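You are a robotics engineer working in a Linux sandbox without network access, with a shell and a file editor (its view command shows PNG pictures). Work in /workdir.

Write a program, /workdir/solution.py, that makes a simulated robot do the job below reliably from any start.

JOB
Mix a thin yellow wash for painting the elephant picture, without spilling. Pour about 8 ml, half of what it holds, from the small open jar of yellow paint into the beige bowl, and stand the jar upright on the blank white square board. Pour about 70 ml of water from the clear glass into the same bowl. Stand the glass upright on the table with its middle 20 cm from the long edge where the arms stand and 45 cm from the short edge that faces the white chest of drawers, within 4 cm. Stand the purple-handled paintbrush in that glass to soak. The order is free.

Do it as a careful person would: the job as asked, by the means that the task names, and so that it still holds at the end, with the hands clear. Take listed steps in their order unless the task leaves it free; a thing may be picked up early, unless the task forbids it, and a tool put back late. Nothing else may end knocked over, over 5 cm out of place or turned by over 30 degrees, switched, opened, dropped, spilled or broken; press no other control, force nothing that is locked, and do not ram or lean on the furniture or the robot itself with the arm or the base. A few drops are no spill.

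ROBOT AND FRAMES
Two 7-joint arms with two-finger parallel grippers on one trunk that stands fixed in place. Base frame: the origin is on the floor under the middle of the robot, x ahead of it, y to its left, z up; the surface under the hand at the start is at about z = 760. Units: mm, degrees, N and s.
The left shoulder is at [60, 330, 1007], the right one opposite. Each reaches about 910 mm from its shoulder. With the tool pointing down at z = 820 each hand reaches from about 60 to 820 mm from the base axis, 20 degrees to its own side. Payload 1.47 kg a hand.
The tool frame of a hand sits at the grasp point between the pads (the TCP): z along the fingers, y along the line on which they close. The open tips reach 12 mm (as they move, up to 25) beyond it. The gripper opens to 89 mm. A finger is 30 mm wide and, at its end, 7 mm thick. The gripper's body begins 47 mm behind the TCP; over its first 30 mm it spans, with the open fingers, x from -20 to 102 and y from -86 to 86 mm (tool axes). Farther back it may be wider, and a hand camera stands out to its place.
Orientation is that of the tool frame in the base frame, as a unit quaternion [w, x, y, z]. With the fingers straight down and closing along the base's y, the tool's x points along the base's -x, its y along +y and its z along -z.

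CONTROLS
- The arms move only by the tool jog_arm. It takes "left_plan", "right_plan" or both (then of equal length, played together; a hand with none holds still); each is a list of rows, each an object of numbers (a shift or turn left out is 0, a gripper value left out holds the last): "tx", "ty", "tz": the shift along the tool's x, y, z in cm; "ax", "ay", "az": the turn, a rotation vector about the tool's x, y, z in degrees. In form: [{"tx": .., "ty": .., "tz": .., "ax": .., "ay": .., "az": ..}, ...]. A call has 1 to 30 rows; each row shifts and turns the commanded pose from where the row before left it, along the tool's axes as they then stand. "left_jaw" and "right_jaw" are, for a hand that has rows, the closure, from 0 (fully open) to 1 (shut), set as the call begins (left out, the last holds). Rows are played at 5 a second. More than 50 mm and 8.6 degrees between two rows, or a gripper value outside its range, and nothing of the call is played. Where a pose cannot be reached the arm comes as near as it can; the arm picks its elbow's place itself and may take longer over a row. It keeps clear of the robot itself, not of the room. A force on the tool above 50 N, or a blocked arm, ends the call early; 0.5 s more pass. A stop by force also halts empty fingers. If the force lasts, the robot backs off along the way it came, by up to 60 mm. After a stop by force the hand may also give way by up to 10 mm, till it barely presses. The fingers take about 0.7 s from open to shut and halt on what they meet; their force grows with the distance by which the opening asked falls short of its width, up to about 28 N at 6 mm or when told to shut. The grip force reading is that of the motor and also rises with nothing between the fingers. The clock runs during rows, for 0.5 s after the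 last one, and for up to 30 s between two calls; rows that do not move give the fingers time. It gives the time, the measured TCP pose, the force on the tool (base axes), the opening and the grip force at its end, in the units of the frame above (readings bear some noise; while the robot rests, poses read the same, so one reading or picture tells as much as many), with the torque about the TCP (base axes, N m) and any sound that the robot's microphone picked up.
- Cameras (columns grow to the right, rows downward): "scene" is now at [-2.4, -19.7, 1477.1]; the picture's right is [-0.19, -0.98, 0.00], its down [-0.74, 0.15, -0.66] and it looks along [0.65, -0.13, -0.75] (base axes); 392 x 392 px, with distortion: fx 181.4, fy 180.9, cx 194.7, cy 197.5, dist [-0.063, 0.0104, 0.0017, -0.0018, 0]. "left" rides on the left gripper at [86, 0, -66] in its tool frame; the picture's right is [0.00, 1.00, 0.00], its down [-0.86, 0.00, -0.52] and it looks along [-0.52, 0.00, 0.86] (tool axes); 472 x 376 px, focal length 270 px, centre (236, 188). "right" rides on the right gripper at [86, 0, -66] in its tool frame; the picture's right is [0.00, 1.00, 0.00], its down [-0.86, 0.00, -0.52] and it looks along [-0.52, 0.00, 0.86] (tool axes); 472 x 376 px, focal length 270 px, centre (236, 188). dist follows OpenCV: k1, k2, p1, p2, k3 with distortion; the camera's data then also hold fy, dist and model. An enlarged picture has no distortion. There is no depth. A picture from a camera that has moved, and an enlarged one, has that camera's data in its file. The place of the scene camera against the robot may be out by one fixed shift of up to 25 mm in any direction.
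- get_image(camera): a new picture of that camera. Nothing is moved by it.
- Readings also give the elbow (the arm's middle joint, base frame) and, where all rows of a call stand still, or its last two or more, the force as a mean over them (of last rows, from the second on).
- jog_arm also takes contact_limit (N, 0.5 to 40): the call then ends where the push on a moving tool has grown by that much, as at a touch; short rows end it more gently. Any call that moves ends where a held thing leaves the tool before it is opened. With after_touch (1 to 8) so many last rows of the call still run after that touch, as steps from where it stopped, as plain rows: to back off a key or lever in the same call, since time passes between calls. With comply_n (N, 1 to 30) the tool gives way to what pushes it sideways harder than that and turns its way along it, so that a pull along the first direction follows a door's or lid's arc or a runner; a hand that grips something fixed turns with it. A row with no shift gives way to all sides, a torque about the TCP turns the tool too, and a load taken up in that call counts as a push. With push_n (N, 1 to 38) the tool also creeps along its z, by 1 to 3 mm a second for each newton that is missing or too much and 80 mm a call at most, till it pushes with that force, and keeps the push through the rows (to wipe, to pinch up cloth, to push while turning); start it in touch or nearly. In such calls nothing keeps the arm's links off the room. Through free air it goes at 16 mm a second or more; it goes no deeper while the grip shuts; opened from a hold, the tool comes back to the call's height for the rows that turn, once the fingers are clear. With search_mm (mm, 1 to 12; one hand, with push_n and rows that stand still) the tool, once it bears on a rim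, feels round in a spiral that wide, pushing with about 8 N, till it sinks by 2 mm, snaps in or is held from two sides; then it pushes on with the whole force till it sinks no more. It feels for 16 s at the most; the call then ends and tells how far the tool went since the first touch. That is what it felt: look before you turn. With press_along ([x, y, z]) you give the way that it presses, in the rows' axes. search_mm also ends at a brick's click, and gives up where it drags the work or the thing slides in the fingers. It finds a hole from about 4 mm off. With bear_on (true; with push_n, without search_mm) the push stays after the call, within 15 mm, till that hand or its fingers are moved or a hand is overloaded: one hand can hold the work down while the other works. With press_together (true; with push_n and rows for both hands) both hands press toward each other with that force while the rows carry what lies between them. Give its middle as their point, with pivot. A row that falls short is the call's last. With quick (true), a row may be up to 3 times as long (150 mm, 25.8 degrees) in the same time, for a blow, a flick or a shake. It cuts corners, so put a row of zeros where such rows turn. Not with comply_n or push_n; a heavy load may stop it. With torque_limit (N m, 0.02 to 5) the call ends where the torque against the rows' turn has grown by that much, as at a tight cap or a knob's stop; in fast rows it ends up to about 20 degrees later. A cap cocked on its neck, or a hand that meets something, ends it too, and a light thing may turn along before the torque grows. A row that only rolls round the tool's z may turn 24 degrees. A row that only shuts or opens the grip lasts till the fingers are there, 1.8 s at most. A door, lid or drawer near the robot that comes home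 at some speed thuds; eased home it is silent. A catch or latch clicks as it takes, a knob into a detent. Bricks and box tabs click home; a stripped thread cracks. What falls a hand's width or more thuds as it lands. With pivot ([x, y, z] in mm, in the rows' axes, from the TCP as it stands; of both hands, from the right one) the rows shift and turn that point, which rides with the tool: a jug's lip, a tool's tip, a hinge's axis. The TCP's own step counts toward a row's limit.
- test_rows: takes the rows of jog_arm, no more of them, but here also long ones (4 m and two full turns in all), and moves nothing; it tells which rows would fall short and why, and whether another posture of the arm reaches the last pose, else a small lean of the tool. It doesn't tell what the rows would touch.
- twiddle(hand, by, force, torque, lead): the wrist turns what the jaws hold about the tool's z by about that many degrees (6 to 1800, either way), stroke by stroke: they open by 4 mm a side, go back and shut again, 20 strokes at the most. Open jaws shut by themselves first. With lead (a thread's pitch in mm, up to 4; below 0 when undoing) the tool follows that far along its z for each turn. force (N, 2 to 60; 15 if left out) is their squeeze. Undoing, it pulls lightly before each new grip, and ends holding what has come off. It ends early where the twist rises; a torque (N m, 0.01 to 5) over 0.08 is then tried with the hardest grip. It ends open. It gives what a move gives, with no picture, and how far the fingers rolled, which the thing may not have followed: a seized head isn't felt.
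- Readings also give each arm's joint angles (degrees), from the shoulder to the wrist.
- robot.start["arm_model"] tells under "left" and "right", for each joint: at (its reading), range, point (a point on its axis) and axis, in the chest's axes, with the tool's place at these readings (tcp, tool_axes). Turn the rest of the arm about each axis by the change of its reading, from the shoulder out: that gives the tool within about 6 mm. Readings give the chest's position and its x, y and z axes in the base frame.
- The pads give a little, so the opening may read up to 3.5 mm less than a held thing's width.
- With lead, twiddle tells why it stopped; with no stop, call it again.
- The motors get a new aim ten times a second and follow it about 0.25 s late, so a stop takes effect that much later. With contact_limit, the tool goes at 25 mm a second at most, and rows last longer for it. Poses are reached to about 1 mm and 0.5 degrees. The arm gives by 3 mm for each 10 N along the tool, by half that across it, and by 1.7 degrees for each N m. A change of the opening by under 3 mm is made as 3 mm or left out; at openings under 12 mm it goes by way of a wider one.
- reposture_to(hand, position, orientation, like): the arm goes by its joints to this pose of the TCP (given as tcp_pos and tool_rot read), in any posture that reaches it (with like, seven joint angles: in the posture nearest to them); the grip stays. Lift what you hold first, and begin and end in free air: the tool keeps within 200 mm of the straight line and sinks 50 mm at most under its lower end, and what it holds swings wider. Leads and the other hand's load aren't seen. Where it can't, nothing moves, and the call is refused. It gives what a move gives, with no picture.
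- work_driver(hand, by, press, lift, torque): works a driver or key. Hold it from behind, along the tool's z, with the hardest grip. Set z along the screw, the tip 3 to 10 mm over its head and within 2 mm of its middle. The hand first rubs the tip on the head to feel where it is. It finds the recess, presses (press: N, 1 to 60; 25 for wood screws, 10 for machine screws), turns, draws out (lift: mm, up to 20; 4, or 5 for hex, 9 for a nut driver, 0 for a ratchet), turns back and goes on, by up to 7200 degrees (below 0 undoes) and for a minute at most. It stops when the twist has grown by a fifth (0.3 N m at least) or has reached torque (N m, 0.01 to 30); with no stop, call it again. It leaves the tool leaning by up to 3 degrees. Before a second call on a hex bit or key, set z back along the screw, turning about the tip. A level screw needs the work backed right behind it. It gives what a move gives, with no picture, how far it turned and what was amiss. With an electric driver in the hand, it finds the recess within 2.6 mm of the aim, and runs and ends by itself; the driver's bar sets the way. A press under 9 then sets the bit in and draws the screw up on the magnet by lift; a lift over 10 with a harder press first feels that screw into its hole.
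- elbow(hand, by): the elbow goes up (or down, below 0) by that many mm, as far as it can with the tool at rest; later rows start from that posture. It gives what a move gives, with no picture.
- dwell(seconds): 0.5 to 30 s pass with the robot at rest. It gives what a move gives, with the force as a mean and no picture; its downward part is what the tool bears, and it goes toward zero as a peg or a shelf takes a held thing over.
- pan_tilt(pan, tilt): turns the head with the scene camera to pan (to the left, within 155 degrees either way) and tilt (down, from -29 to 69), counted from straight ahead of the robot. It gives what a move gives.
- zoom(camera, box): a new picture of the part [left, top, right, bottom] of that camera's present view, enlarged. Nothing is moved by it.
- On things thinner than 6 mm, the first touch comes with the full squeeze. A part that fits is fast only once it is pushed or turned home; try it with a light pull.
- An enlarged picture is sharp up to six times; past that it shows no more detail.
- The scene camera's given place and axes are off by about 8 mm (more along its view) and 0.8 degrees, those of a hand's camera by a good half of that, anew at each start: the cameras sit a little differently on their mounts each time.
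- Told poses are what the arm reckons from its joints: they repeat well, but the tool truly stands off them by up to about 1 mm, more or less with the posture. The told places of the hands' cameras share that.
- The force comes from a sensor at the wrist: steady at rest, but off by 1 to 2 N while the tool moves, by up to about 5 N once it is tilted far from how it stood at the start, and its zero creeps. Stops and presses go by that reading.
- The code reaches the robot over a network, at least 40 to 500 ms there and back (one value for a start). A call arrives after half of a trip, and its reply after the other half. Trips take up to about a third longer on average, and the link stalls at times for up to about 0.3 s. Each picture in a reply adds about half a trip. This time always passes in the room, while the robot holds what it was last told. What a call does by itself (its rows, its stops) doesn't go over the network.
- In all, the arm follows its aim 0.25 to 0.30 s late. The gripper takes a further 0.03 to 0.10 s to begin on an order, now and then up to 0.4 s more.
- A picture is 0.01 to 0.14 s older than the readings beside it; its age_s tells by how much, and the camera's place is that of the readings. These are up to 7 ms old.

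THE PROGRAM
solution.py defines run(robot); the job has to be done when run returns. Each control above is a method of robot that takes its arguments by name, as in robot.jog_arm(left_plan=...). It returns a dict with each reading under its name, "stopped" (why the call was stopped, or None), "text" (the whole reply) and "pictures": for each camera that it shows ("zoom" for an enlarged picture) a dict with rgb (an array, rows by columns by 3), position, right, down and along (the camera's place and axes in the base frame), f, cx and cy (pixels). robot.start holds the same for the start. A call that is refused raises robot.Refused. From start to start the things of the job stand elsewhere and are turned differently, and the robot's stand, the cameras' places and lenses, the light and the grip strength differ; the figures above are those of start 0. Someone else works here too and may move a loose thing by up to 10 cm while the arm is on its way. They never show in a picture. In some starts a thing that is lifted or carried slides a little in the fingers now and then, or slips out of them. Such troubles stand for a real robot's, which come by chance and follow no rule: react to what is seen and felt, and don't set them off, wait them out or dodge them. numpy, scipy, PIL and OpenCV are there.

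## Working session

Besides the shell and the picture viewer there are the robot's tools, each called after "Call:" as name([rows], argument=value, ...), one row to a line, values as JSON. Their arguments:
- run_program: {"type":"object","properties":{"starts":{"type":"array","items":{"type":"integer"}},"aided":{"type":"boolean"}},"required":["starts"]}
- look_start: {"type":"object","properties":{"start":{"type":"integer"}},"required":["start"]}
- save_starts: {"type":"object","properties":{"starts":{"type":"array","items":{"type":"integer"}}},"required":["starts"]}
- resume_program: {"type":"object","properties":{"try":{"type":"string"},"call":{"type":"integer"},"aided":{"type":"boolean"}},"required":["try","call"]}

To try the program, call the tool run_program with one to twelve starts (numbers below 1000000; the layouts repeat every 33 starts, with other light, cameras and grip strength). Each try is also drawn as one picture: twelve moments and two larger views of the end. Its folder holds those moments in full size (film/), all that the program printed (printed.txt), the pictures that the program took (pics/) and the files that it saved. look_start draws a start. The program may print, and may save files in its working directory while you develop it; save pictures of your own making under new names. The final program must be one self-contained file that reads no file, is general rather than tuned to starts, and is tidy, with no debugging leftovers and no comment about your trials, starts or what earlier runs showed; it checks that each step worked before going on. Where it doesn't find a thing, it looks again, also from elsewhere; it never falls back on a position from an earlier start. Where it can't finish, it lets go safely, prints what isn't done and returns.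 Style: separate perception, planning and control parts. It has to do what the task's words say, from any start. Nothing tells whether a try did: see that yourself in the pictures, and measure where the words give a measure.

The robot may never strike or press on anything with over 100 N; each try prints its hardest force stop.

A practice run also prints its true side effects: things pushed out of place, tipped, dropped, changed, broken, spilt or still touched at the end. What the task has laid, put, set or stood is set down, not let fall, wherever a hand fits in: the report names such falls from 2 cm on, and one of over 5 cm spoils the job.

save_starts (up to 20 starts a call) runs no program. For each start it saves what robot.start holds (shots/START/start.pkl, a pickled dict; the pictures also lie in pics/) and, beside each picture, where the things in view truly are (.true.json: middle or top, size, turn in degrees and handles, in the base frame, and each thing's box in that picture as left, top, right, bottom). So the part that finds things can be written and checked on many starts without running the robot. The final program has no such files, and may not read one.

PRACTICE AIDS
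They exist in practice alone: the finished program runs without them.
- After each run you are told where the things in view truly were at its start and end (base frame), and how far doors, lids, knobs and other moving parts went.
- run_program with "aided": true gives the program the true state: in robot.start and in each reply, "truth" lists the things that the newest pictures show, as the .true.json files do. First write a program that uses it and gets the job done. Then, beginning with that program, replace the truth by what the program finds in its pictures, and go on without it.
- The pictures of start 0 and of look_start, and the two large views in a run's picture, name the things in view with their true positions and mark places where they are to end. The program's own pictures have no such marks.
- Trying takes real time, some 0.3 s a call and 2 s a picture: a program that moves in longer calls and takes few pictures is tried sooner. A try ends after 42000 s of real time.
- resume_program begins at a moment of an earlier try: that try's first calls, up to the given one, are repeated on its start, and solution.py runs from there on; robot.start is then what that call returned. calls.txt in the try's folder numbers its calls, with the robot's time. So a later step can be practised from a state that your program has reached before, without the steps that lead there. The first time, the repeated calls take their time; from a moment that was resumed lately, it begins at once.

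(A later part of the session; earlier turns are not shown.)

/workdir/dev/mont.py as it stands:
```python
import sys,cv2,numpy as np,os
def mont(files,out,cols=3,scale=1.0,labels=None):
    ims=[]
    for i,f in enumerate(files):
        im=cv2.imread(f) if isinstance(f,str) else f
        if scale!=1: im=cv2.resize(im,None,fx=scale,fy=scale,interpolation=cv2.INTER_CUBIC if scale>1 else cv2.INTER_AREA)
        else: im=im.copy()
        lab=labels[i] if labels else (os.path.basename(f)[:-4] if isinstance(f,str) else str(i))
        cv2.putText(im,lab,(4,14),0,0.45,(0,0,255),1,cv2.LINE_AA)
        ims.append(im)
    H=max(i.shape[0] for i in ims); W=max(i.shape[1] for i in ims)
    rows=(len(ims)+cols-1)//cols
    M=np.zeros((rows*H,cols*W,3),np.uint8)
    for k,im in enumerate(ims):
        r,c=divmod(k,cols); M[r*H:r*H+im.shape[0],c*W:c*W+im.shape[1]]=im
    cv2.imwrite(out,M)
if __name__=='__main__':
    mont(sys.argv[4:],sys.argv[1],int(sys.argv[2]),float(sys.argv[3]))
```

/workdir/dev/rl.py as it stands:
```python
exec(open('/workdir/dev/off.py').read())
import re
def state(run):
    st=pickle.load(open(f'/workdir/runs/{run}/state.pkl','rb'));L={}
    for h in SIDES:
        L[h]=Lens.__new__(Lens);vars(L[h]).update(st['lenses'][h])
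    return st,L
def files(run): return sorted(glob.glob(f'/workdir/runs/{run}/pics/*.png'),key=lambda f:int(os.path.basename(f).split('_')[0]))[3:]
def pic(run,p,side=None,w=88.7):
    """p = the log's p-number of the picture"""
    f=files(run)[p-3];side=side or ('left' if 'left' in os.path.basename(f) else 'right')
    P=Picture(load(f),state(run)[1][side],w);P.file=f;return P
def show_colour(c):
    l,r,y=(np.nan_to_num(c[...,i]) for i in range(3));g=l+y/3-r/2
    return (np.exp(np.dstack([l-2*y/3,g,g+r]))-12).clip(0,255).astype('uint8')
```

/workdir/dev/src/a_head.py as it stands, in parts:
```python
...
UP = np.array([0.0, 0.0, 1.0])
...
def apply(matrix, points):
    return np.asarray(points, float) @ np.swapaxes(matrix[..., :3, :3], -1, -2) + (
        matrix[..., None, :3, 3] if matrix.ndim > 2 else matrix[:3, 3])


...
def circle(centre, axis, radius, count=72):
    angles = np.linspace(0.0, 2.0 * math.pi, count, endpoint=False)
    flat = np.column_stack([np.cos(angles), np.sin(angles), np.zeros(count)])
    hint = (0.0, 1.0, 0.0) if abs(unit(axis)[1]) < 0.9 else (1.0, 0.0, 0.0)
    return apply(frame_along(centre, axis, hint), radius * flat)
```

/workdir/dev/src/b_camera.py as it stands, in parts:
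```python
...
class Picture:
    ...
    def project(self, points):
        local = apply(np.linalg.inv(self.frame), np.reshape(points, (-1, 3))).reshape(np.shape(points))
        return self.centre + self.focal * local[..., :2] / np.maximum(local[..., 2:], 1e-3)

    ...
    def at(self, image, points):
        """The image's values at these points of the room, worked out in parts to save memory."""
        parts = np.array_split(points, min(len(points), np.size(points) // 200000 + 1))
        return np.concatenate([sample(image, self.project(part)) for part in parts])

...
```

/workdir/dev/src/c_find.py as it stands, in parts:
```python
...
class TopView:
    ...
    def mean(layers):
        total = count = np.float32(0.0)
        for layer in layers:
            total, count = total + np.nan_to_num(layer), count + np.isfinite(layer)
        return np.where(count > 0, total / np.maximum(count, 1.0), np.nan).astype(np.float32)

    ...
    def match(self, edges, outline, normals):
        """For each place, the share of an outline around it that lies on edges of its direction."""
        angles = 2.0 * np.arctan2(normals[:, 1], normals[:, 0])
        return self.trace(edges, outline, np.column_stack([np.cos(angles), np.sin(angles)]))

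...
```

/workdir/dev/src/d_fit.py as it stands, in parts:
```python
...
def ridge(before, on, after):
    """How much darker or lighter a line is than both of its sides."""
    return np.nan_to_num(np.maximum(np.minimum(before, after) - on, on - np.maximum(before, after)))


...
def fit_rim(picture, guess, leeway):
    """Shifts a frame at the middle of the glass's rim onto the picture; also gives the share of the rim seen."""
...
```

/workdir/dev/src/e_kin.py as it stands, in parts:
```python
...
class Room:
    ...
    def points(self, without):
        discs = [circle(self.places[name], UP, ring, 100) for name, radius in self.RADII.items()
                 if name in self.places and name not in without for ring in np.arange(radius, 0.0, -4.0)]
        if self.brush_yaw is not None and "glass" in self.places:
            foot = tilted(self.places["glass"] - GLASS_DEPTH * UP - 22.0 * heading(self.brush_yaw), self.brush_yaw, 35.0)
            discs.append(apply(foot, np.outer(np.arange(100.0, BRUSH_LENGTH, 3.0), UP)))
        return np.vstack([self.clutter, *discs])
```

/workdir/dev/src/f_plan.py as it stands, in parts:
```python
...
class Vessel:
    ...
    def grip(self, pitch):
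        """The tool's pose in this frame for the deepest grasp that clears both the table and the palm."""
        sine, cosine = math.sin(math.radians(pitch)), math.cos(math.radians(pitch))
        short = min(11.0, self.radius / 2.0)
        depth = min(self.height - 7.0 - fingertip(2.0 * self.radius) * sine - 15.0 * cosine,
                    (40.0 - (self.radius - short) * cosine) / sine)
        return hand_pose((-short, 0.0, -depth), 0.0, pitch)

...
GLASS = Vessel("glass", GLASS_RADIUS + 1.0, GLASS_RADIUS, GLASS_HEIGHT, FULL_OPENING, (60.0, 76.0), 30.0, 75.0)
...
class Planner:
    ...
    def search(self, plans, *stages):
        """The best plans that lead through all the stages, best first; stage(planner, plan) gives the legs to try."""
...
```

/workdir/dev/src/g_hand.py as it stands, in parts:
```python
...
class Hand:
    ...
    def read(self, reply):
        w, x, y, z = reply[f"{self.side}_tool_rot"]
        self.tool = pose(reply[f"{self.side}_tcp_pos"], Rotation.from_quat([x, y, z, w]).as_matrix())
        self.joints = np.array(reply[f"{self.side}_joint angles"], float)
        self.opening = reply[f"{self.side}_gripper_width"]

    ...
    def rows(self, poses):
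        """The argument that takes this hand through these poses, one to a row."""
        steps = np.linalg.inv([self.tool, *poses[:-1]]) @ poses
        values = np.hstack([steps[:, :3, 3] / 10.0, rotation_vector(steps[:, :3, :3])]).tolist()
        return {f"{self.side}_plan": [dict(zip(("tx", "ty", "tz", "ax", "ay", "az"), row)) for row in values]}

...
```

```bash
cd /workdir && for s in 35 46 50; do echo == $s; tail -22 runs/026_start$s/log.txt | cut -c1-260; done; cat runs/026_start50/moves.txt | tail -32 | cut -c1-170
```

```text
== 35
[ 127.7 c73 p33] pick_up (glass, True) -> (right, True)  | true [867.0, -279.0, 837.0] tilt 0
[ 127.7 c74 p33] reaches (([ 861.1 -287.3  862.3]z[0.51, 0.7, -0.5], [ 481.2 -153.7  899.2]z[-0.82, 0.29, -0.5], [ 481.2 -153.7  878.1]z[-0.82, 0.29, -0.5], [ 368.2 -113.6  878.1]z[-0.82, 0.29, -0.5], [ 380.9 -118.1  872.8]z[-0.36, 0.13, -0.92])) -> True 
[ 127.7 c74 p33] way_on (right, partial, partial) -> Plan(cost 2.1 yaws [160, 100] pitch 30 q6 31)  w 68.0 hold [-11.    0.  -37.6]z[0.87, 0.0, -0.5]
[ 139.6 c79 p34] measure_glass (Picture, [ 471.1 -150.   916.1]z[0.0, 0.01, 1.0], (4.00, 4.00, 6.00)) -> ([ 471.1 -150.   916. ]z[0.01, 0.0, 1.0], 30.75) 
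[ 139.6 c79 p34] check_hold (right, glass) -> True  | true [471.0, -150.0, 874.0] tilt 0
[ 139.6 c80 p35] measure (right, bowl, [ 330. -100.  801.], 125.00) -> [ 330. -100.  801.]z[0.0, 0.0, 1.0]  | true [403.0, 32.0, 781.0] tilt 0
[ 139.6 c80 p35] look_ahead (right, bowl) -> True  | true [403.0, 32.0, 781.0] tilt 0
[ 146.5 c82 p36] bring_to_bowl (right, glass) -> Pour  | true [374.0, -115.0, 869.0] tilt 30
[ 146.5 c82 p36] tilt_that_leaves (63.13) -> 60.66 
[ 146.5 c82 p36] tilt_that_leaves (133.13) -> 43.00 
[ 161.7 c87 p37] measure_glass (Picture, [ 471.2 -150.2  915.4]z[0.0, 0.01, 1.0], (4.00, 4.00, 6.00)) -> ([ 471.2 -150.2  915.4]z[0.0, 0.0, 1.0], 54.00) 
[ 161.7 c87 p37] check_hold (right, glass) -> True  | true [471.0, -150.0, 874.0] tilt 0
[ 161.7 c87 p37] pour_water (right) -> None  w 68.0 hold [-11.    0.  -37.6]z[0.87, 0.0, -0.5]
[ 161.7 c88 p37] reaches (([ 480.9 -154.   877.6]z[-0.82, 0.28, -0.5], [ 435.2 -380.2  867.4]z[-0.16, 0.85, -0.5], [ 435.2 -380.2  867.4]z[-0.16, 0.85, -0.5], [ 412.5 -262.4  867.4]z[-0.16, 0.85, -0.5], [ 412.5 -262.4  807.4]z[-0.16, 0.85, -0.5])) -> True 
[ 161.7 c88 p37] way_on (right, partial) -> Plan(cost 0.4 yaws [101] pitch 30 q6 74)  w 68.0 hold [-11.    0.  -37.6]z[0.87, 0.0, -0.5]
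[ 168.8 c91 p38] measure_glass (Picture, [ 434.  -369.6  905.3]z[0.0, -0.0, 1.0], (4.00, 4.00, 6.00)) -> ([ 434.  -369.7  905.2]z[0.0, -0.01, 1.0], 54.50) 
[ 168.8 c91 p38] check_hold (right, glass) -> True  | true [433.0, -370.0, 864.0] tilt 0
[ 180.0 c94 p38]   STOP jog_arm  as was asked; the commanded pose now lies on the row's line, as far along as the tool got
[ 186.1 c96 p38] set_down (right, glass) -> None  | true [411.0, -252.0, 803.0] tilt 0
[ 190.3 c99 p39] measure_glass (Picture, [ 408.9 -257.6  845. ]z[0.0, 0.0, 1.0], (6.00, 6.00, 3.00)) -> ([ 411.3 -254.2  845.7]z[0.02, 0.0, 1.0], 54.25) 
[ 190.3 c99 p39] measure (right, glass, [ 410.4 -251.6  845. ], 45.00) -> [ 411.3 -254.2  845.7]z[0.0, 0.0, 1.0]  | true [411.0, -252.0, 803.0] tilt 0
[ 190.3 c99 p39] locate (glass) -> [ 411.3 -254.2  845.7]z[0.0, 0.0, 1.0]  | true [411.0, -252.0, 803.0] tilt 0
== 46
[ 145.8 c74 p33] pick_up (glass, True) -> (right, True)  | true [750.0, -205.0, 837.0] tilt 0
[ 145.8 c75 p33] reaches (([ 745.2 -214.2  871.7]z[0.43, 0.75, -0.5], [401.2 -68.9 907.2]z[-0.38, 0.78, -0.5], [401.2 -68.9 878.1]z[-0.38, 0.78, -0.5], [348.   38.7 878.1]z[-0.38, 0.78, -0.5], [353.9  26.6 872.8]z[-0.17, 0.34, -0.92])) -> True 
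[ 145.8 c75 p33] way_on (right, partial, partial) -> Plan(cost 2.2 yaws [116, 96] pitch 30 q6 33)  w 67.6 hold [-11.    0.  -37.6]z[0.87, 0.0, -0.5]
[ 157.1 c79 p34] measure_glass (Picture, [396.  -57.4 913.7]z[0.0, 0.0, 1.0], (4.00, 4.00, 6.00)) -> ([395.6 -57.1 914. ]z[-0.02, 0.02, 1.0], 32.00) 
[ 157.1 c79 p34] check_hold (right, glass) -> True  | true [396.0, -60.0, 872.0] tilt 5
[ 157.1 c80 p35] measure (right, bowl, [330.  75. 801.], 125.00) -> [330.  75. 801.]z[0.0, 0.0, 1.0]  | true [420.0, -30.0, 781.0] tilt 0
[ 157.1 c80 p35] look_ahead (right, bowl) -> True  | true [420.0, -30.0, 781.0] tilt 0
[ 164.7 c82 p36] bring_to_bowl (right, glass) -> Pour  | true [351.0, 33.0, 868.0] tilt 35
[ 164.7 c82 p36] tilt_that_leaves (59.12) -> 61.74 
[ 164.7 c82 p36] tilt_that_leaves (129.12) -> 44.17 
[ 181.0 c87 p37] measure_glass (Picture, [395.7 -56.8 914.4]z[-0.0, -0.0, 1.0], (4.00, 4.00, 6.00)) -> ([395.6 -56.4 914.5]z[-0.01, 0.02, 1.0], 59.01) 
[ 181.0 c87 p37] check_hold (right, glass) -> True  | true [396.0, -58.0, 873.0] tilt 2
[ 181.0 c87 p37] pour_water (right) -> None  w 66.7 hold [-11.    0.  -37.6]z[0.87, 0.0, -0.5]
[ 181.0 c88 p37] reaches (([400.7 -68.4 886.4]z[-0.38, 0.78, -0.5], [ 425.4 -382.1  876.2]z[-0.09, 0.86, -0.5], [ 425.4 -382.1  867.4]z[-0.09, 0.86, -0.5], [ 412.6 -262.8  867.4]z[-0.09, 0.86, -0.5], [ 412.6 -262.8  807.4]z[-0.09, 0.86, -0.5])) -> True 
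[ 181.0 c88 p37] way_on (right, partial) -> Plan(cost 0.3 yaws [96] pitch 30 q6 63)  w 66.7 hold [-11.    0.  -37.6]z[0.87, 0.0, -0.5]
[ 191.9 c92 p38] measure_glass (Picture, [ 424.4 -370.1  904. ]z[-0.0, -0.01, 1.0], (4.00, 4.00, 6.00)) -> ([ 424.3 -369.5  904. ]z[-0.01, 0.02, 1.0], 59.01) 
[ 191.9 c92 p38] check_hold (right, glass) -> True  | true [424.0, -371.0, 862.0] tilt 2
[ 203.6 c95 p38]   STOP jog_arm  as was asked; the commanded pose now lies on the row's line, as far along as the tool got
[ 210.2 c97 p38] set_down (right, glass) -> None  | true [411.0, -251.0, 803.0] tilt 0
[ 215.5 c100 p39] measure_glass (Picture, [ 409.9 -254.8  845. ]z[0.0, 0.0, 1.0], (6.00, 6.00, 3.00)) -> ([ 412.4 -252.4  847.2]z[0.0, -0.01, 1.0], 62.50) 
[ 215.5 c100 p39] measure (right, glass, [ 411.4 -251.8  845. ], 45.00) -> [ 412.4 -252.4  847.2]z[0.0, 0.0, 1.0]  | true [411.0, -251.0, 803.0] tilt 0
[ 215.5 c100 p39] locate (glass) -> [ 412.4 -252.4  847.2]z[0.0, 0.0, 1.0]  | true [411.0, -251.0, 803.0] tilt 0
== 50
[ 133.6 c70 p33] pick_up (glass, True) -> (right, True)  | true [841.0, -221.0, 838.0] tilt 0
[ 133.6 c71 p33] reaches (([ 834.2 -228.5  874.3]z[0.58, 0.65, -0.5], [ 482.2 -276.8  910.5]z[-0.28, 0.82, -0.5], [ 482.2 -276.8  878.1]z[-0.28, 0.82, -0.5], [ 443.2 -163.3  878.1]z[-0.28, 0.82, -0.5], [ 447.5 -176.   872.8]z[-0.12, 0.36, -0.92])) -> True 
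[ 133.6 c71 p33] way_on (right, partial, partial) -> Plan(cost 1.7 yaws [109, 89] pitch 30 q6 38)  w 67.2 hold [-11.    0.  -37.6]z[0.87, 0.0, -0.5]
[ 144.4 c75 p34] measure_glass (Picture, [ 478.8 -267.8  916. ]z[-0.01, -0.0, 1.0], (4.00, 4.00, 6.00)) -> ([ 479.1 -268.5  915.8]z[0.02, -0.07, 1.0], 31.54) 
[ 144.4 c75 p34] check_hold (right, glass) -> True  | true [478.0, -267.0, 874.0] tilt 0
[ 144.4 c76 p35] measure (right, bowl, [ 430. -125.  801.], 125.00) -> [ 430. -125.  801.]z[0.0, 0.0, 1.0]  | true [328.0, 26.0, 781.0] tilt 0
[ 144.4 c76 p35] look_ahead (right, bowl) -> True  | true [328.0, 26.0, 781.0] tilt 0
[ 152.3 c78 p36] bring_to_bowl (right, glass) -> Pour  | true [446.0, -170.0, 869.0] tilt 38
[ 152.3 c78 p36] tilt_that_leaves (60.59) -> 61.34 
[ 152.3 c78 p36] tilt_that_leaves (130.59) -> 43.74 
[ 168.5 c83 p37] measure_glass (Picture, [ 477.7 -264.   916.2]z[-0.0, 0.0, 1.0], (4.00, 4.00, 6.00)) -> ([ 477.5 -263.2  916.2]z[-0.01, 0.05, 1.0], 62.04) 
[ 168.5 c83 p37] check_hold (right, glass) -> True  | true [478.0, -266.0, 875.0] tilt 5
[ 168.5 c83 p37] pour_water (right) -> None  w 66.7 hold [-11.6   0.  -37.1]z[0.83, 0.0, -0.56]
[ 168.5 c84 p37] reaches (([ 481.8 -277.3  878.6]z[-0.27, 0.78, -0.56], [ 457.3 -432.4  867.9]z[0.02, 0.83, -0.56], [ 457.3 -432.4  867.9]z[0.02, 0.83, -0.56], [ 459.7 -312.4  867.9]z[0.02, 0.83, -0.56], [ 459.7 -312.4  807.9]z[0.02, 0.83, -0.56])) -> True 
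[ 168.5 c84 p37] way_on (right, partial) -> Plan(cost 0.1 yaws [89] pitch 34 q6 71)  w 66.7 hold [-11.6   0.  -37.1]z[0.83, 0.0, -0.56]
[ 173.4 c86 p38] measure_glass (Picture, [ 458.  -418.9  905.8]z[0.0, 0.0, 1.0], (4.00, 4.00, 6.00)) -> ([ 458.3 -418.2  906. ]z[0.02, 0.06, 1.0], 63.07) 
[ 173.4 c86 p38] check_hold (right, glass) -> True  | true [457.0, -421.0, 864.0] tilt 4
[ 185.2 c89 p38]   STOP jog_arm  as was asked; the commanded pose now lies on the row's line, as far along as the tool got
[ 191.7 c91 p38] set_down (right, glass) -> None  | true [460.0, -303.0, 803.0] tilt 0
[ 196.0 c94 p39] measure_glass (Picture, [ 457.  -306.8  845. ]z[0.0, 0.0, 1.0], (6.00, 6.00, 3.00)) -> ([ 459.8 -304.   847.1]z[0.02, 0.0, 1.0], 65.00) 
[ 196.0 c94 p39] measure (right, glass, [ 460.  -300.8  845. ], 45.00) -> [ 459.8 -304.   847.1]z[0.0, 0.0, 1.0]  | true [460.0, -303.0, 803.0] tilt 0
[ 196.0 c94 p39] locate (glass) -> [ 459.8 -304.   847.1]z[0.0, 0.0, 1.0]  | true [460.0, -303.0, 803.0] tilt 0
41 64.8 jog_arm right [290.3, -350.1, 1109.0] [ 33. -43.  -3. 132. -30. 106. 116.] 88.8 [0.3, -0.5, 0.7] 
43 67.4 jog_arm right [229.1, -289.7, 1108.9] [ 35. -46.   8. 133. -20. 112. 125.] 88.8 [-0.1, -1.1, 0.4] 
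45 73.5 reposture_to right [530.0, -370.0, 1109.3] [ -51.    5.   33.   92.   27.   93. -109.] 88.8 [0.5, 0.7, 0.0] 
47 75.8 jog_arm right [529.7, -429.9, 1109.5] [ -53.   11.   30.   86.   23.   97. -112.] 88.8 [0.7, 1.1, 0.1] 
49 78.5 jog_arm right [470.2, -369.9, 1108.7] [ -54.   -8.   29.  104.   32.   97. -116.] 88.8 [0.3, 1.2, 0.3] 
51 82.3 reposture_to right [694.9, -330.0, 1084.8] [-16.   3.  16. 117.  -2.  14.   1.] 88.8 [-0.2, 0.1, -0.5] 
53 84.7 jog_arm right [695.3, -389.8, 1084.9] [-21.   3.  16. 115.  12.  15. -16.] 88.8 [-0.3, 0.4, 0.0] 
55 87.2 jog_arm right [634.6, -330.2, 1084.3] [-19.  -9.  19. 129.   9.  12.  -7.] 88.8 [-0.3, 0.3, 0.2] 
57 92.4 reposture_to right [300.5, -647.3, 1119.1] [ -34.  -11.  -33.  106.   24.   94. -109.] 88.8 [0.1, 0.7, -0.1] 
59 106.1 reposture_to right [780.4, -227.1, 1101.0] [10. 25. -3. 76.  1. 44. -1.] 88.8 [-0.1, 0.5, -0.2] 
61 108.8 jog_arm right [783.1, -227.4, 1100.8] [10. 26. -3. 76.  1. 43. -1.] 88.8 [-0.4, 0.0, -0.2] 
63 115.5 reposture_to right [833.3, -227.8, 1000.0] [  0.  41.  -1.  73.  71.  44. -94.] 88.8 [0.1, 1.3, -0.4] 
65 118.9 jog_arm right [833.1, -227.4, 886.7] [  -3.   50.    4.   74.   79.   39. -108.] 88.8 [0.4, 1.5, 0.0] 
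67 121.5 jog_arm right [834.4, -228.0, 887.1] [  -2.   50.    4.   74.   79.   39. -108.] 88.8 [0.0, 1.5, -0.1] 
68 128.0 jog_arm right [834.4, -227.7, 806.8] [  -4.   59.    7.   71.   83.   37. -116.] 88.8 [0.4, 1.1, -0.4] 
69 130.7 jog_arm right [834.4, -228.2, 806.9] [  -4.   59.    7.   71.   83.   37. -116.] 67.2 [1.0, 1.3, -0.3] 
70 133.6 jog_arm right [834.2, -228.5, 841.9] [  -2.   54.    4.   72.   82.   38. -113.] 67.2 [0.2, 1.3, -3.4] 
72 136.1 jog_arm right [833.5, -228.3, 874.0] [  -2.   51.    4.   74.   80.   39. -109.] 67.2 [0.3, 1.4, -3.2] 
73 142.5 jog_arm right [483.1, -277.7, 909.7] [ -20.   21.    3.  111.   44.   92. -143.] 67.2 [1.2, 2.0, -2.7] 
74 144.4 jog_arm right [481.6, -277.0, 877.9] [ -17.   24.    0.  112.   45.   89. -147.] 67.2 [1.5, 2.0, -2.9] 
77 152.3 jog_arm right [447.4, -175.8, 877.8] [   0.    1.   10.  133.   32.   55. -119.] 66.7 [0.7, 0.7, -2.9] 
79 154.9 jog_arm right [447.9, -176.2, 874.9] [   1.   -1.   12.  135.   26.   51. -114.] 66.7 [0.1, 0.9, -2.9] 
80 160.6 jog_arm right [447.7, -175.3, 878.4] [   0.    1.   10.  134.   32.   55. -120.] 66.7 [0.3, 0.4, -2.2] 
81 166.7 jog_arm right [481.8, -277.3, 878.5] [ -16.   22.    0.  114.   43.   86. -145.] 66.7 [1.0, 2.2, -2.2] 
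85 173.4 jog_arm right [457.3, -432.7, 867.8] [ -29.   22.   -9.  116.   44.   87. -149.] 66.7 [0.8, 1.9, -2.4] 
87 178.0 jog_arm right [460.2, -312.0, 868.5] [ -20.   12.   -3.  130.   53.   76. -144.] 66.7 [0.9, 1.3, -2.1] 
88 180.5 jog_arm right [459.7, -312.7, 835.8] [ -21.   17.   -2.  130.   55.   73. -149.] 66.7 [1.2, 2.0, -2.1] 
89 185.2 jog_arm right [459.9, -312.5, 808.0] [ -20.   21.   -2.  129.   55.   71. -151.] 66.7 [0.9, 1.2, -0.5] 
90 187.9 jog_arm right [459.9, -312.4, 808.0] [ -20.   21.   -2.  129.   55.   71. -151.] 88.8 [1.0, 1.6, 0.0] 
91 191.7 jog_arm right [459.9, -312.4, 888.2] [ -21.   10.   -3.  130.   52.   78. -142.] 88.8 [1.1, 1.6, -0.2] 
92 194.3 jog_arm right [459.3, -312.5, 1000.6] [ -21.   -1.   -4.  124.   49.   89. -130.] 88.8 [1.2, 1.7, -0.5] 
93 196.0 reposture_to right [464.1, -358.7, 1101.4] [  14.   -7.  -35.  105.   28.   95. -115.] 88.8 [0.5, 1.3, -0.2] 
```

```bash
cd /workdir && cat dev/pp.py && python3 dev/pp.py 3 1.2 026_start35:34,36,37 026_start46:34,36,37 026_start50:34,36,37
```

```text
import sys
exec(open('/workdir/dev/rl.py').read())
# usage: t20.py cols scale run:p,p,p run:p ...
sel=[]
for a in sys.argv[3:]:
    run,ps=a.split(':');fs=files(run);sel+=[fs[int(p)-3] for p in ps.split(',')]
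import subprocess
subprocess.run(['python3','dev/mont.py','pics/m.png',sys.argv[1],sys.argv[2]]+sel)
```

View /workdir/pics/m.png

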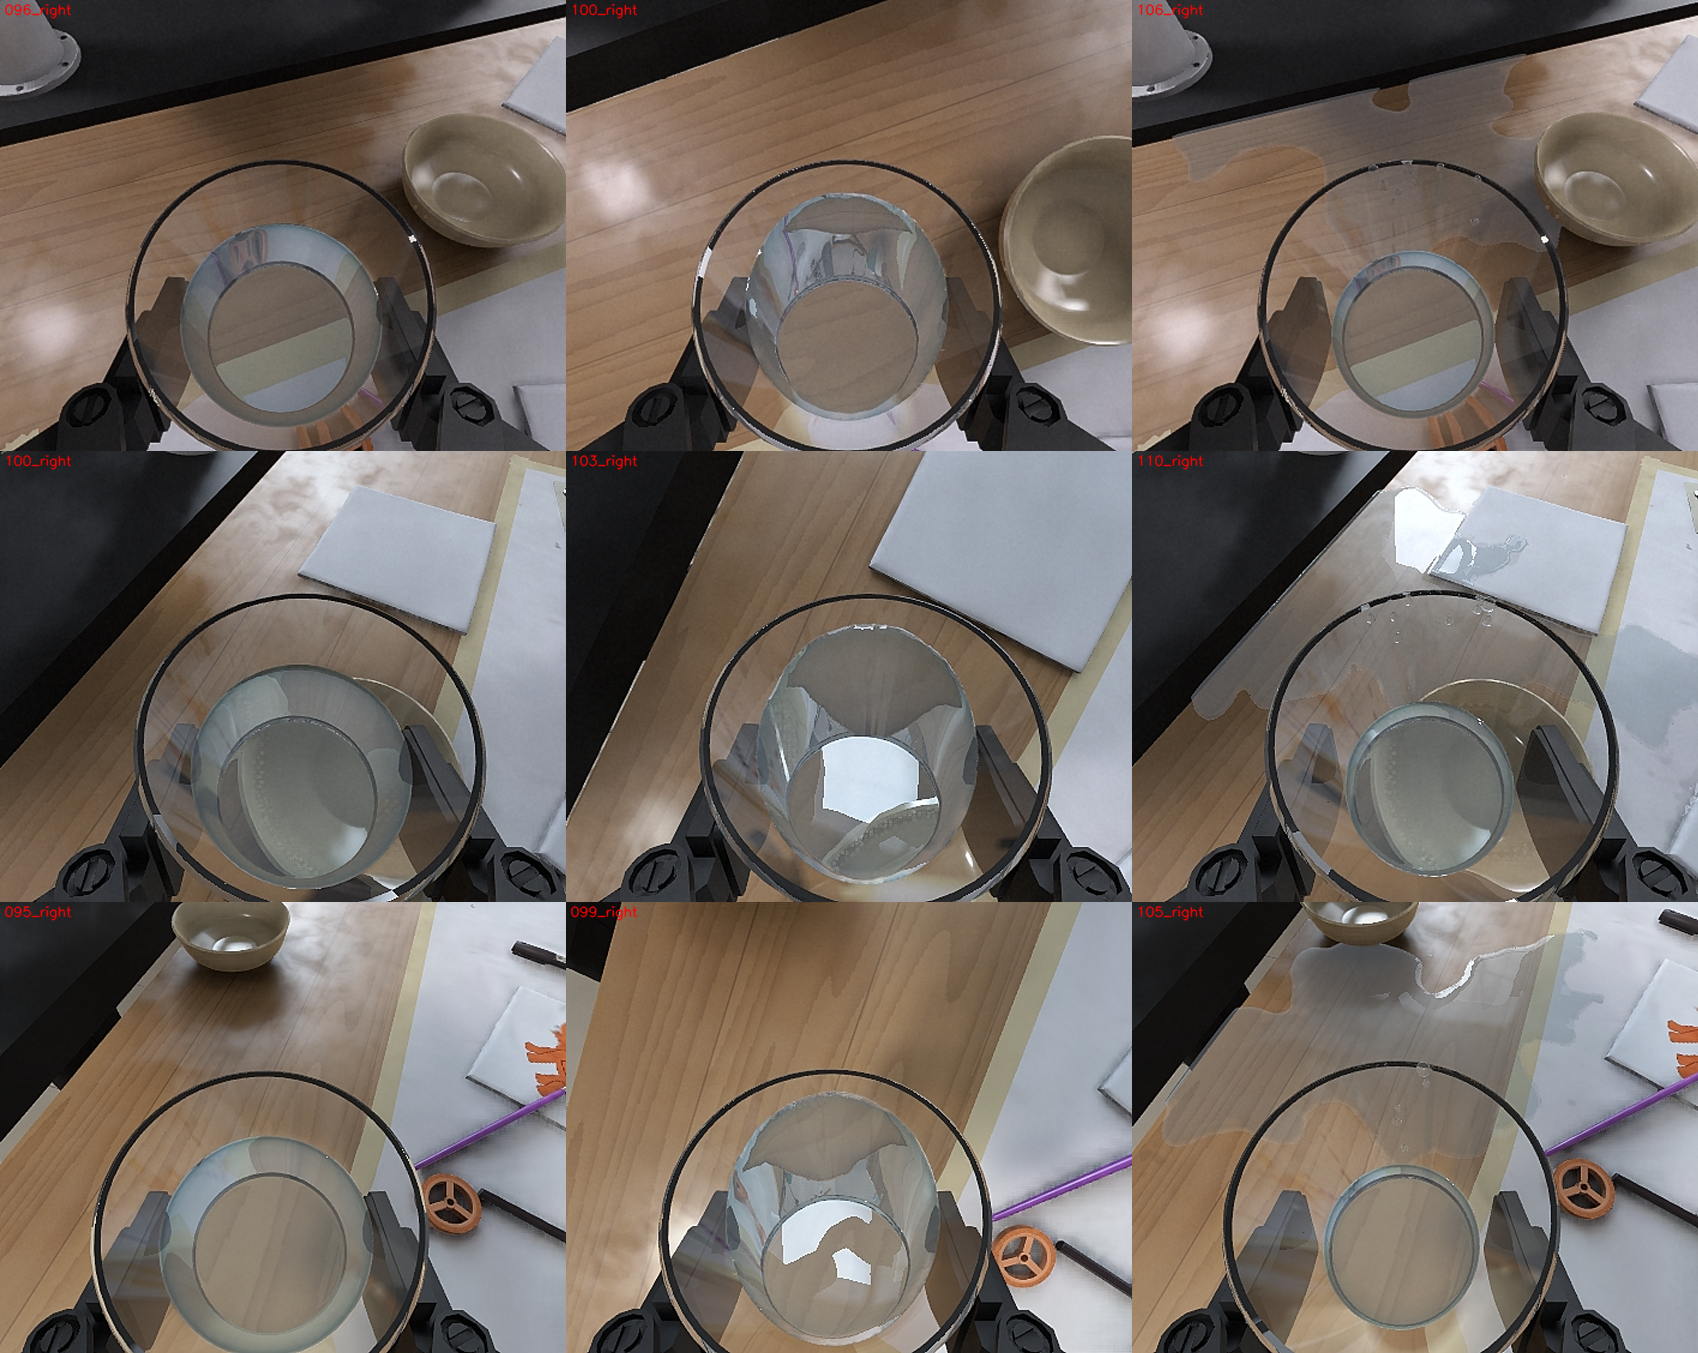

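```bash
cd /workdir && cat dev/t21.py dev/t23.py dev/off.py dev/ed.py; cat dev/src/h_scout.py
```

```text
exec(open('/workdir/dev/rl.py').read())
def cases():
    out=[]
    for d in sorted(glob.glob('/workdir/runs/0[2-9]*_start*/log.txt')):
        run=d.split('/')[-2]
        if not os.path.exists(d.replace('log.txt','state.pkl')): continue
        for l in open(d):
            m=re.match(r'\[.* p(\d+)\] check_hold \((\w+), glass\).*true (\[.*\]) tilt (\d+)',l)
            if m: out.append((run,int(m[1]),m[2],eval(m[3]),int(m[4])))
    return out
def get(c):
    P=pic(c[0],c[1],c[2],67.6)
    pitch=round((90-lean(-P.tool[:3,2]))/5)*5
    return P,P.tool@np.linalg.inv(GLASS.grip(pitch))
def find_held_rim(picture, expected):
    light = np.nan_to_num(picture.light)
    lines = np.minimum(cv2.morphologyEx(light, cv2.MORPH_BLACKHAT, np.ones((11, 11))) / 0.25, light > 0)
    lines = cv2.GaussianBlur(lines, (0, 0), 1.5)
    shifts = np.mgrid[-20:21, 0:1, -34:9].reshape(3, -1).T
    best = []
    for tilt in np.arange(-24.0, 25.0, 4.0):
        ring = circle(np.zeros(3), tilted(np.zeros(3), 0.0, tilt)[:3, 2], GLASS_RADIUS, 90)
        scores = np.nan_to_num(picture.at(lines, apply(expected, shifts[:, None] + ring))).mean(axis=1)
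        best.append((scores.max(), tilt, *shifts[scores.argmax()]))
    return best
if __name__=='__main__':
  for c in cases():
    P,E=get(c);t=time.time();b=find_held_rim(P,E);m=max(b)
    g=E@tilted(m[2:],0,m[1]);r=measure_glass(P,g,(4,4,6),0.0)
    ch=None if r is None else np.linalg.inv(E)@r[0]
    print(c[0],c[1],'tilt',c[4],np.round(m,2),np.round([x[0] for x in b[::2]],2), None if r is None else (ch[:3,3].round(1),round(math.degrees(math.atan2(ch[0,2],ch[2,2])),1),r[1]))
__name__='x'
exec(open('/workdir/dev/t21.py').read().split('def find_held_rim')[0])
def d(E,g):
    ch=np.linalg.inv(E)@g;return np.r_[ch[[0,2],3],math.degrees(math.atan2(ch[0,2],ch[2,2]))].round(1)
C=cases();o=[]
for c in C:
    if c[:2]==('025_start39',45): continue
    P,E=get(c);rim,seen=fit_rim(P,E,(4,4,6));g=find_held_rim(P,E);r=measure_glass(P,g,(4,4,6));x=d(E,g if r is None else r[0]);o.append((c[4],x[2],seen))
    if seen<0.68 or abs(x[2])>2.4 or c[4]>1 or r is None: print(c[0],c[1],'tilt',c[4],round(seen,2),x,r and round(r[1],1))
print(len(o))
# sensitivity: pretend the glass is elsewhere
P,E=get(C[0])
for s,t in (((0,0,5),0),((0,0,8),0),((0,0,12),0),((5,0,0),0),((-6,0,0),0),((-10,0,10),0),((-4,0,0),-6),((-6.5,0,0),-10),((-10,0,1),-15)):
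    F=E@tilted(s,0,t);g=find_held_rim(P,F);r=measure_glass(P,g,(4,4,6));print(s,t,round(fit_rim(P,F,(4,4,6))[1],2),d(F,r[0]))
import sys,glob,json,pickle,time,os
sys.path.insert(0,'/workdir/dev')
from lay import layout,STARTS
from pics import load
from mont import mont
for f in sorted(glob.glob('/workdir/dev/src/[a-f]_*.py')): exec(compile(open(f).read(),f,'exec'))
np.set_printoptions(precision=2,suppress=True,linewidth=200)
def tool_of(d,h):
    q=d[h+'_tool_rot'];return pose(d[h+'_tcp_pos'],Rotation.from_quat([*q[1:],q[0]]).as_matrix())
def lenses(s,run=None):
    d=pickle.load(open(f'/workdir/shots/{s}/start.pkl','rb'));L={}
    for h in SIDES:
        L[h]=Lens(d['pictures'][h],tool_of(d,h));fs=[f for r in('018','014') for f in sorted(glob.glob(f'/workdir/runs/{r}_start{s}/pics/*_{h}.png'))[1:(10 if r=='018' else 4)]]
        L[h].calibrate([load(f) for f in fs[:9]])
    return L
def survey(s):
    L=lenses(s);fs=sorted(glob.glob(f'/workdir/runs/018_start{s}/pics/*.png'))[3:]
    P=[Picture(load(f),L['right' if 'right' in f else 'left'],88.7) for f in fs]
    for p,f in zip(P,fs): p.file=f
    return P
S18=[0,9,14,16,18,21,29,30,31,32]
def cen(s,n):
    t=layout(s)[n];return np.array(t.get('centre',t.get('top')),float)
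def sub(f,a,b):
    s=open('/workdir/dev/src/'+f).read();assert s.count(a)==1,(f,a,s.count(a));open('/workdir/dev/src/'+f,'w').write(s.replace(a,b))
def span(f,a,b,new):
    s=open('/workdir/dev/src/'+f).read();i=s.index(a);j=s.index(b,i) if b else len(s);open('/workdir/dev/src/'+f,'w').write(s[:i]+new+s[j:])

# ----------------------------------------------------------------------------------------
# Control: looking for things
# ----------------------------------------------------------------------------------------

class Scout:
    """Moves the hand cameras about and keeps the room's record up to date."""

    THINGS = ("bowl", "board", "jar", "glass", "brush")
    MIDDLE, REACH = np.array([620.0, 0.0]), 600.0
    ROWS = ((290.0, 90.0), (530.0, 90.0), (830.0, 74.0))
    COLUMNS = {"left": (330.0,), "right": (0.0, -330.0)}

    def __init__(self, hands, room):
        self.hands, self.room = hands, room

    def other(self, hand):
        return next(other for other in self.hands if other is not hand)

    def planner(self, hand, without=(), other_joints=None):
        other = self.other(hand)
        bones = other.kinematics.bones(other.REST_JOINTS if other_joints is None else other_joints)
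        return Planner(hand.kinematics, self.room, bones, without)

    def visit(self, hand, target, elevations, distance):
        """Points this hand's camera at the target, as steeply as the arm reaches; tells whether it could."""
        yaw = bearing(target - hand.kinematics.shoulder)
        view = self.planner(hand).posture_for([viewpoint(target, yaw + turn, elevation, distance)
                                               for elevation in elevations for turn in (0.0, 90.0, -90.0, 180.0)])
        if view:
            self.other(hand).park()
            hand.travel(*view)
        return bool(view)

    def hover(self, target, distance):
        """Puts the nearer hand's camera over the target and gives that hand."""
        for hand in sorted(self.hands, key=lambda hand: apart(target, hand.kinematics.shoulder)):
            if self.visit(hand, target, (86.0, 76.0, 66.0, 56.0), distance):
                return hand
        raise Trouble("no camera reaches over a place")

    @staticmethod
    def triplet(hand):
        """Three snapshots a short way apart, for depth."""
        start, snapshots = hand.tool, []
        for shift in ((0.0, 0.0, 0.0), (0.0, math.copysign(60.0, hand.rest[1, 3] - start[1, 3]), 0.0), (-60.0, 0.0, 0.0)):
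            hand.glide(moved(start, shift), speed=200.0)
            snapshots.append(hand.snapshot())
        return snapshots

    def survey(self, shift=0.0):
        """Looks over the whole table, and notes its corner, the job's things and all else that stands up."""
        pictures, clouds = [], []
        for hand in self.hands:
            triplets = [self.triplet(hand) for y in self.COLUMNS[hand.side] for x, elevation in self.ROWS
                        if self.visit(hand, np.array([x + shift, y + shift, TABLE]), (elevation, elevation - 9.0), 450.0)]
            if hand.lens.mount is NOMINAL_MOUNT:
                hand.lens.calibrate(sum(triplets, []))
            for snapshots in triplets:
                triplet = [Picture(raw, hand.lens, hand.opening) for raw in snapshots]
                clouds.append(raised_points(triplet))
                pictures.append(triplet[0])
        points, colours = map(np.vstack, zip(*clouds))
        if self.room.glass_goal is None:
            self.find_glass_goal(pictures)
        for name in self.THINGS:
            found = self.candidates(name, pictures, points, colours, self.MIDDLE, self.REACH)
            if name == "glass":
                frames = (self.inspect(name, place) for place in found)
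                found = (frame[:3, 3] for frame in frames if frame is not None)
            place = next(iter(found), None)
            if place is not None:
                self.room.places[name] = place
        self.room.set_clutter(without_slivers(points))

    def find_glass_goal(self, pictures):
        hand = self.hands[SIDES.index("right")]
        for x, y in ((330.0, -620.0), (360.0, -740.0), (260.0, -500.0)):
            if self.visit(hand, np.array([x, y, TABLE]), (90.0,), 460.0):
                pictures = pictures + [hand.picture()]
                corner = find_table_corner(pictures, (450.0, -450.0))
                if corner is not None:
                    self.room.glass_goal = apply(corner, GLASS_FROM_CORNER)
                    return

    @staticmethod
    def candidates(name, pictures, points, colours, centre, reach):
        """Places where a thing seems to be, best first."""
        if name == "glass":
            return find_glasses(pictures, centre, reach)
        if name == "jar":
            place = find_jar(points, colours)
        elif name == "brush":
            ends = find_handle(pictures, pose(at_height(centre, TABLE + 4.0)), reach)
            place = None if ends is None else ends.mean(axis=0)
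        else:
            place = (find_bowl if name == "bowl" else find_board)(pictures, centre, reach)
        return [] if place is None else [place]

    def measure(self, hand, name, place, reach):
        """The frame of a thing that lies under this hand's camera, within reach of a place; None if it isn't there."""
        if name == "jar":
            picture = hand.close_up(place, reach + JAR_RADIUS)
            mouth = measure_jar(picture, place, reach)
            return None if mouth is None else pose(picture.on_plane(picture.project(mouth), place))
        if name == "glass":
            picture = hand.close_up(place, reach + GLASS_RADIUS)
            for guess in find_glasses([picture], place, reach)[:2]:
                found = measure_glass(picture, pose(guess), (6.0, 6.0, 3.0))
                if found:
                    glass, self.room.water = found[0], water_at_level(found[1])
                    return pose(glass[:3, 3]) if lean(glass[:3, 2]) < 3.5 else glass
            return None
        if name == "brush":
            picture = hand.close_up(place, reach + BRUSH_LENGTH / 2.0)
            ends = find_handle([picture], pose(at_height(place, TABLE + 3.0)), reach)
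            if ends is None:
                return None
            along = unit(ends[0] - ends[1])
            brush = frame_along(ends[0] - BRUSH_LENGTH * along, along, np.cross(UP, along))
            self.room.brush_grips = free_grips(picture, brush)
            return brush
        found = (find_bowl if name == "bowl" else find_board)([hand.picture()], place, reach)
        return None if found is None else pose(found)

    def inspect(self, name, place):
        return self.measure(self.hover(place, 360.0), name, place, 45.0 if name in ("jar", "glass", "brush") else 120.0)

    def guesses(self, name):
        """Places at which to look for a thing: where it was, then ever wider searches."""
        if name in self.room.places:
            last = self.room.places[name]
            yield last
            hand = self.hover(at_height(last, TABLE), 450.0)
            pictures = [Picture(raw, hand.lens, hand.opening) for raw in self.triplet(hand)]
            yield from self.candidates(name, pictures[:1], *raised_points(pictures), last, 220.0)
        for shift in (40.0, -40.0):
            self.room.places.pop(name, None)
            self.survey(shift)
            if name in self.room.places:
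                yield self.room.places[name]

    def place(self, name):
        """Where a thing was last seen; it is looked for if it hasn't been seen."""
        if name not in self.room.places:
            self.locate(name)
        return self.room.places[name]

    def glass_goal(self):
        if self.room.glass_goal is None:
            raise Trouble("the table's corner was not found")
        return self.room.glass_goal

    def locate(self, name):
        """The frame of a thing as it stands now."""
        for place in self.guesses(name):
            frame = self.inspect(name, place)
            if frame is not None:
                self.room.places[name] = apply(frame, (0.0, 0.0, 114.0 if name == "brush" else 0.0))
                return frame
        raise Trouble(f"the {name} was not found")
```

```bash
cd /workdir && cat > dev/t30.py <<'EOF'
exec(open('/workdir/dev/rl.py').read())
def cases():
    out=[]
    for d in sorted(glob.glob('/workdir/runs/0[2-9]*_start*/log.txt')):
        run=d.split('/')[-2]
        if not os.path.exists(d.replace('log.txt','state.pkl')) and not run.startswith('026'): continue
        pitch=30;level=None
        for l in open(d):
            m=re.search(r'choose \(glass.*pitch (\d+)',l)
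            if m: pitch=int(m[1])
            m=re.search(r'measure_glass.*, ([\d.]+)\) *$',l)
            if m: level=float(m[1])
            m=re.match(r'\[.* p(\d+)\] (check_hold|bring_to_bowl) \((\w+), glass\) -> (\w+).*true (\[.*\]) tilt (\d+)',l)
            if m and m[4]!='None': out.append((run,int(m[1]),m[3],eval(m[5]),int(m[6]),pitch,level,m[2][0]))
    return out
_state=state
def state(run):
    if run.startswith('026'): run=run.replace('026','025')
    return _state(run)
def get(c):
    P=pic(c[0],c[1],c[2],67.6)
    return P,P.tool@np.linalg.inv(GLASS.grip(c[5]))
def through_water(points, eye, surface, n=1.33):
    depth=np.maximum(surface-points[...,2],0.0);height=eye[2]-surface
    far=np.hypot(*np.moveaxis((points-eye)[...,:2],-1,0));share=1/n
    for _ in range(3): share=1/np.sqrt(n*n+(n*n-1)*(far/(height+depth*share))**2)
    return points+(depth*(1-share))[...,None]*UP
if __name__=='__main__':
  C=cases();print(len(C));rows=[]
  for c in C:
    if c[4] not in (0,30): continue
    P,E=get(c);rim,seen=fit_rim(P,E,(4,4,6))
    if seen<0.55: continue
    light=cv2.GaussianBlur(P.light_with_fingers,(0,0),0.8)
    surf=apply(rim,(0,0,-c[6]))[2]
    def sc(r,D,dx,dy):
        ring=circle(np.zeros(3),UP,1.0,60)
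        return np.tanh(np.maximum(ridge(*(P.at(light,through_water(apply(rim,(r+s)*ring+(dx,dy,-D)),P.eye,surf)) for s in (-1.3,0,1.3))),0)/0.1).mean()
    from scipy.optimize import minimize
    b=max((sc(r,76,dx,0),r,dx) for r in np.arange(26,32,0.7) for dx in np.arange(-6,6.1,0.7))
    o=minimize(lambda p:-sc(p[0],76,p[1],p[2]),[b[1],b[2],0],method='Nelder-Mead',options=dict(xatol=.05,fatol=.003,initial_simplex=np.array([b[1],b[2],0])+np.vstack([np.zeros(3),np.eye(3)*.5])))
    rows.append((c[4],c[6],-o.fun,*o.x,*(np.linalg.inv(E)@rim)[:3,3]))
  R=np.array(rows);np.save('/tmp/R.npy',R)
  for nm,m in (('up full',(R[:,0]==0)&(R[:,1]<40)),('up low',(R[:,0]==0)&(R[:,1]>40)),('tilt',R[:,0]==30)):
    print(nm,m.sum());print(' med',np.median(R[m],0));print(' sd ',R[m].std(0));print(' min',R[m].min(0));print(' max',R[m].max(0))
EOF
time python3 dev/t30.py
```

```text
64
up full 9
 med [ 0.   32.5   0.65 29.5   0.55  0.08  0.28 -0.02  0.05]
 sd  [0.   0.68 0.14 0.1  0.37 0.2  0.72 0.06 0.58]
 min [ 0.   30.75  0.41 29.38 -0.21 -0.18 -1.   -0.14 -0.91]
 max [ 0.   33.02  0.87 29.65  0.95  0.45  1.24  0.1   0.91]
up low 12
 med [ 0.   55.88  0.65 29.57  0.55  0.12  0.01 -0.03 -0.  ]
 sd  [0.   0.81 0.15 0.44 0.73 0.17 0.6  0.06 0.66]
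 min [ 0.   54.    0.31 29.32 -0.45 -0.11 -0.89 -0.1  -0.95]
 max [ 0.   56.53  0.82 30.95  1.98  0.51  1.22  0.13  1.05]
tilt 17
 med [30.   32.02  0.39 28.59  2.14  0.05  0.    0.01  0.17]
 sd  [0.   0.7  0.07 0.38 0.69 0.24 0.74 0.12 0.53]
 min [30.   30.75  0.28 27.96  1.08 -0.4  -1.36 -0.38 -0.89]
 max [30.   33.02  0.51 29.4   3.41  0.76  1.26  0.13  1.01]
real	0m4.068s
user	0m4.152s
sys	0m0.068s
```

```bash
cd /workdir && cat > dev/t31.py <<'EOF'
__name__='x'
exec(open('/workdir/dev/t30.py').read())
C=cases();ims=[]
for c in C: print(c[0][2:],c[1],c[4],c[5],c[6],c[7],end=' | ')
for c in [c for c in C if c[7]=='b'][-12:]:
    P,E=get(c);rim,seen=fit_rim(P,E,(4,4,6));surf=apply(rim,(0,0,-c[6]))[2]
    im=cv2.resize(cv2.imread(P.file),None,fx=2,fy=2,interpolation=cv2.INTER_CUBIC)
    ring=circle(np.zeros(3),UP,1.0,24)
    for pts,col in ((through_water(apply(rim,29.5*ring+(0.5,0,-76)),P.eye,surf),(0,0,255)),(apply(rim,34.5*ring),(0,255,0))):
        for p in P.project(pts): cv2.circle(im,tuple(int(v) for v in (p*2+1)),1,col,-1)
    m=P.project(apply(rim,(0,0,-20)))*2;x0=int(m[0])-230;im=im[-560:,max(x0,0):max(x0,0)+460].copy()
    cv2.putText(im,f'{c[0]} t{c[4]}',(5,20),0,.6,(0,0,255),2);ims.append(im)
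cv2.imwrite('pics/m.png',np.vstack([np.hstack(ims[i:i+4]) for i in range(0,12,4)]))
EOF
python3 dev/t31.py
```

```text
1_start100 46 30 30 32.25 b | 1_start42 156 31 30 31.76 b | 1_start51 46 29 27 31.26 b | 1_start64 46 30 30 31.02 b | 4_start100 46 30 30 31.5 b | 4_start36 46 30 30 32.25 b | 4_start38 46 30 30 31.25 b | 4_start42 55 30 30 32.75 b | 4_start47 49 33 30 32.5 b | 4_start49 148 48 30 31.75 b | 4_start54 46 30 30 31.0 b | 4_start62 46 30 30 31.5 b | 4_start63 46 30 30 31.27 b | 4_start65 317 30 30 32.01 b | 5_start35 44 0 30 32.5 c | 5_start35 46 29 30 32.5 b | 5_start35 47 0 30 55.25 c | 5_start35 48 1 30 54.5 c | 5_start39 44 0 30 31.88 c | 5_start39 45 10 30 32.62 c | 5_start39 48 0 30 32.99 c | 5_start39 50 30 30 32.99 b | 5_start39 51 0 30 56.5 c | 5_start39 52 1 30 56.25 c | 5_start40 44 0 30 32.5 c | 5_start40 46 30 30 32.5 b | 5_start40 47 0 30 56.0 c | 5_start40 48 0 30 55.76 c | 5_start41 44 0 30 32.52 c | 5_start41 46 30 30 32.52 b | 5_start41 47 0 30 56.01 c | 5_start41 48 0 30 56.0 c | 5_start43 44 1 30 32.49 c | 5_start43 46 31 30 32.49 b | 5_start43 47 1 30 56.5 c | 5_start43 48 1 30 56.25 c | 5_start46 44 0 35 32.25 c | 5_start46 46 30 35 32.25 b | 5_start46 47 0 35 54.65 c | 5_start46 48 0 35 54.94 c | 5_start48 44 0 30 33.02 c | 5_start48 46 30 30 33.02 b | 5_start48 47 0 30 56.53 c | 5_start48 48 0 30 56.27 c | 5_start49 48 1 30 32.02 c | 5_start49 50 30 30 32.02 b | 5_start49 51 2 30 55.79 c | 5_start49 52 1 30 54.25 c | 5_start50 44 1 30 33.0 c | 5_start50 46 34 30 33.0 b | 5_start50 47 2 30 59.5 c | 5_start50 48 2 30 59.01 c | 6_start35 34 0 30 30.75 c | 6_start35 36 30 30 30.75 b | 6_start35 37 0 30 54.0 c | 6_start35 38 0 30 54.5 c | 6_start46 34 5 30 32.0 c | 6_start46 36 35 30 32.0 b | 6_start46 37 2 30 59.01 c | 6_start46 38 2 30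 59.01 c | 6_start50 34 0 30 31.54 c | 6_start50 36 38 30 31.54 b | 6_start50 37 5 30 62.04 c | 6_start50 38 4 30 63.07 c | 
```

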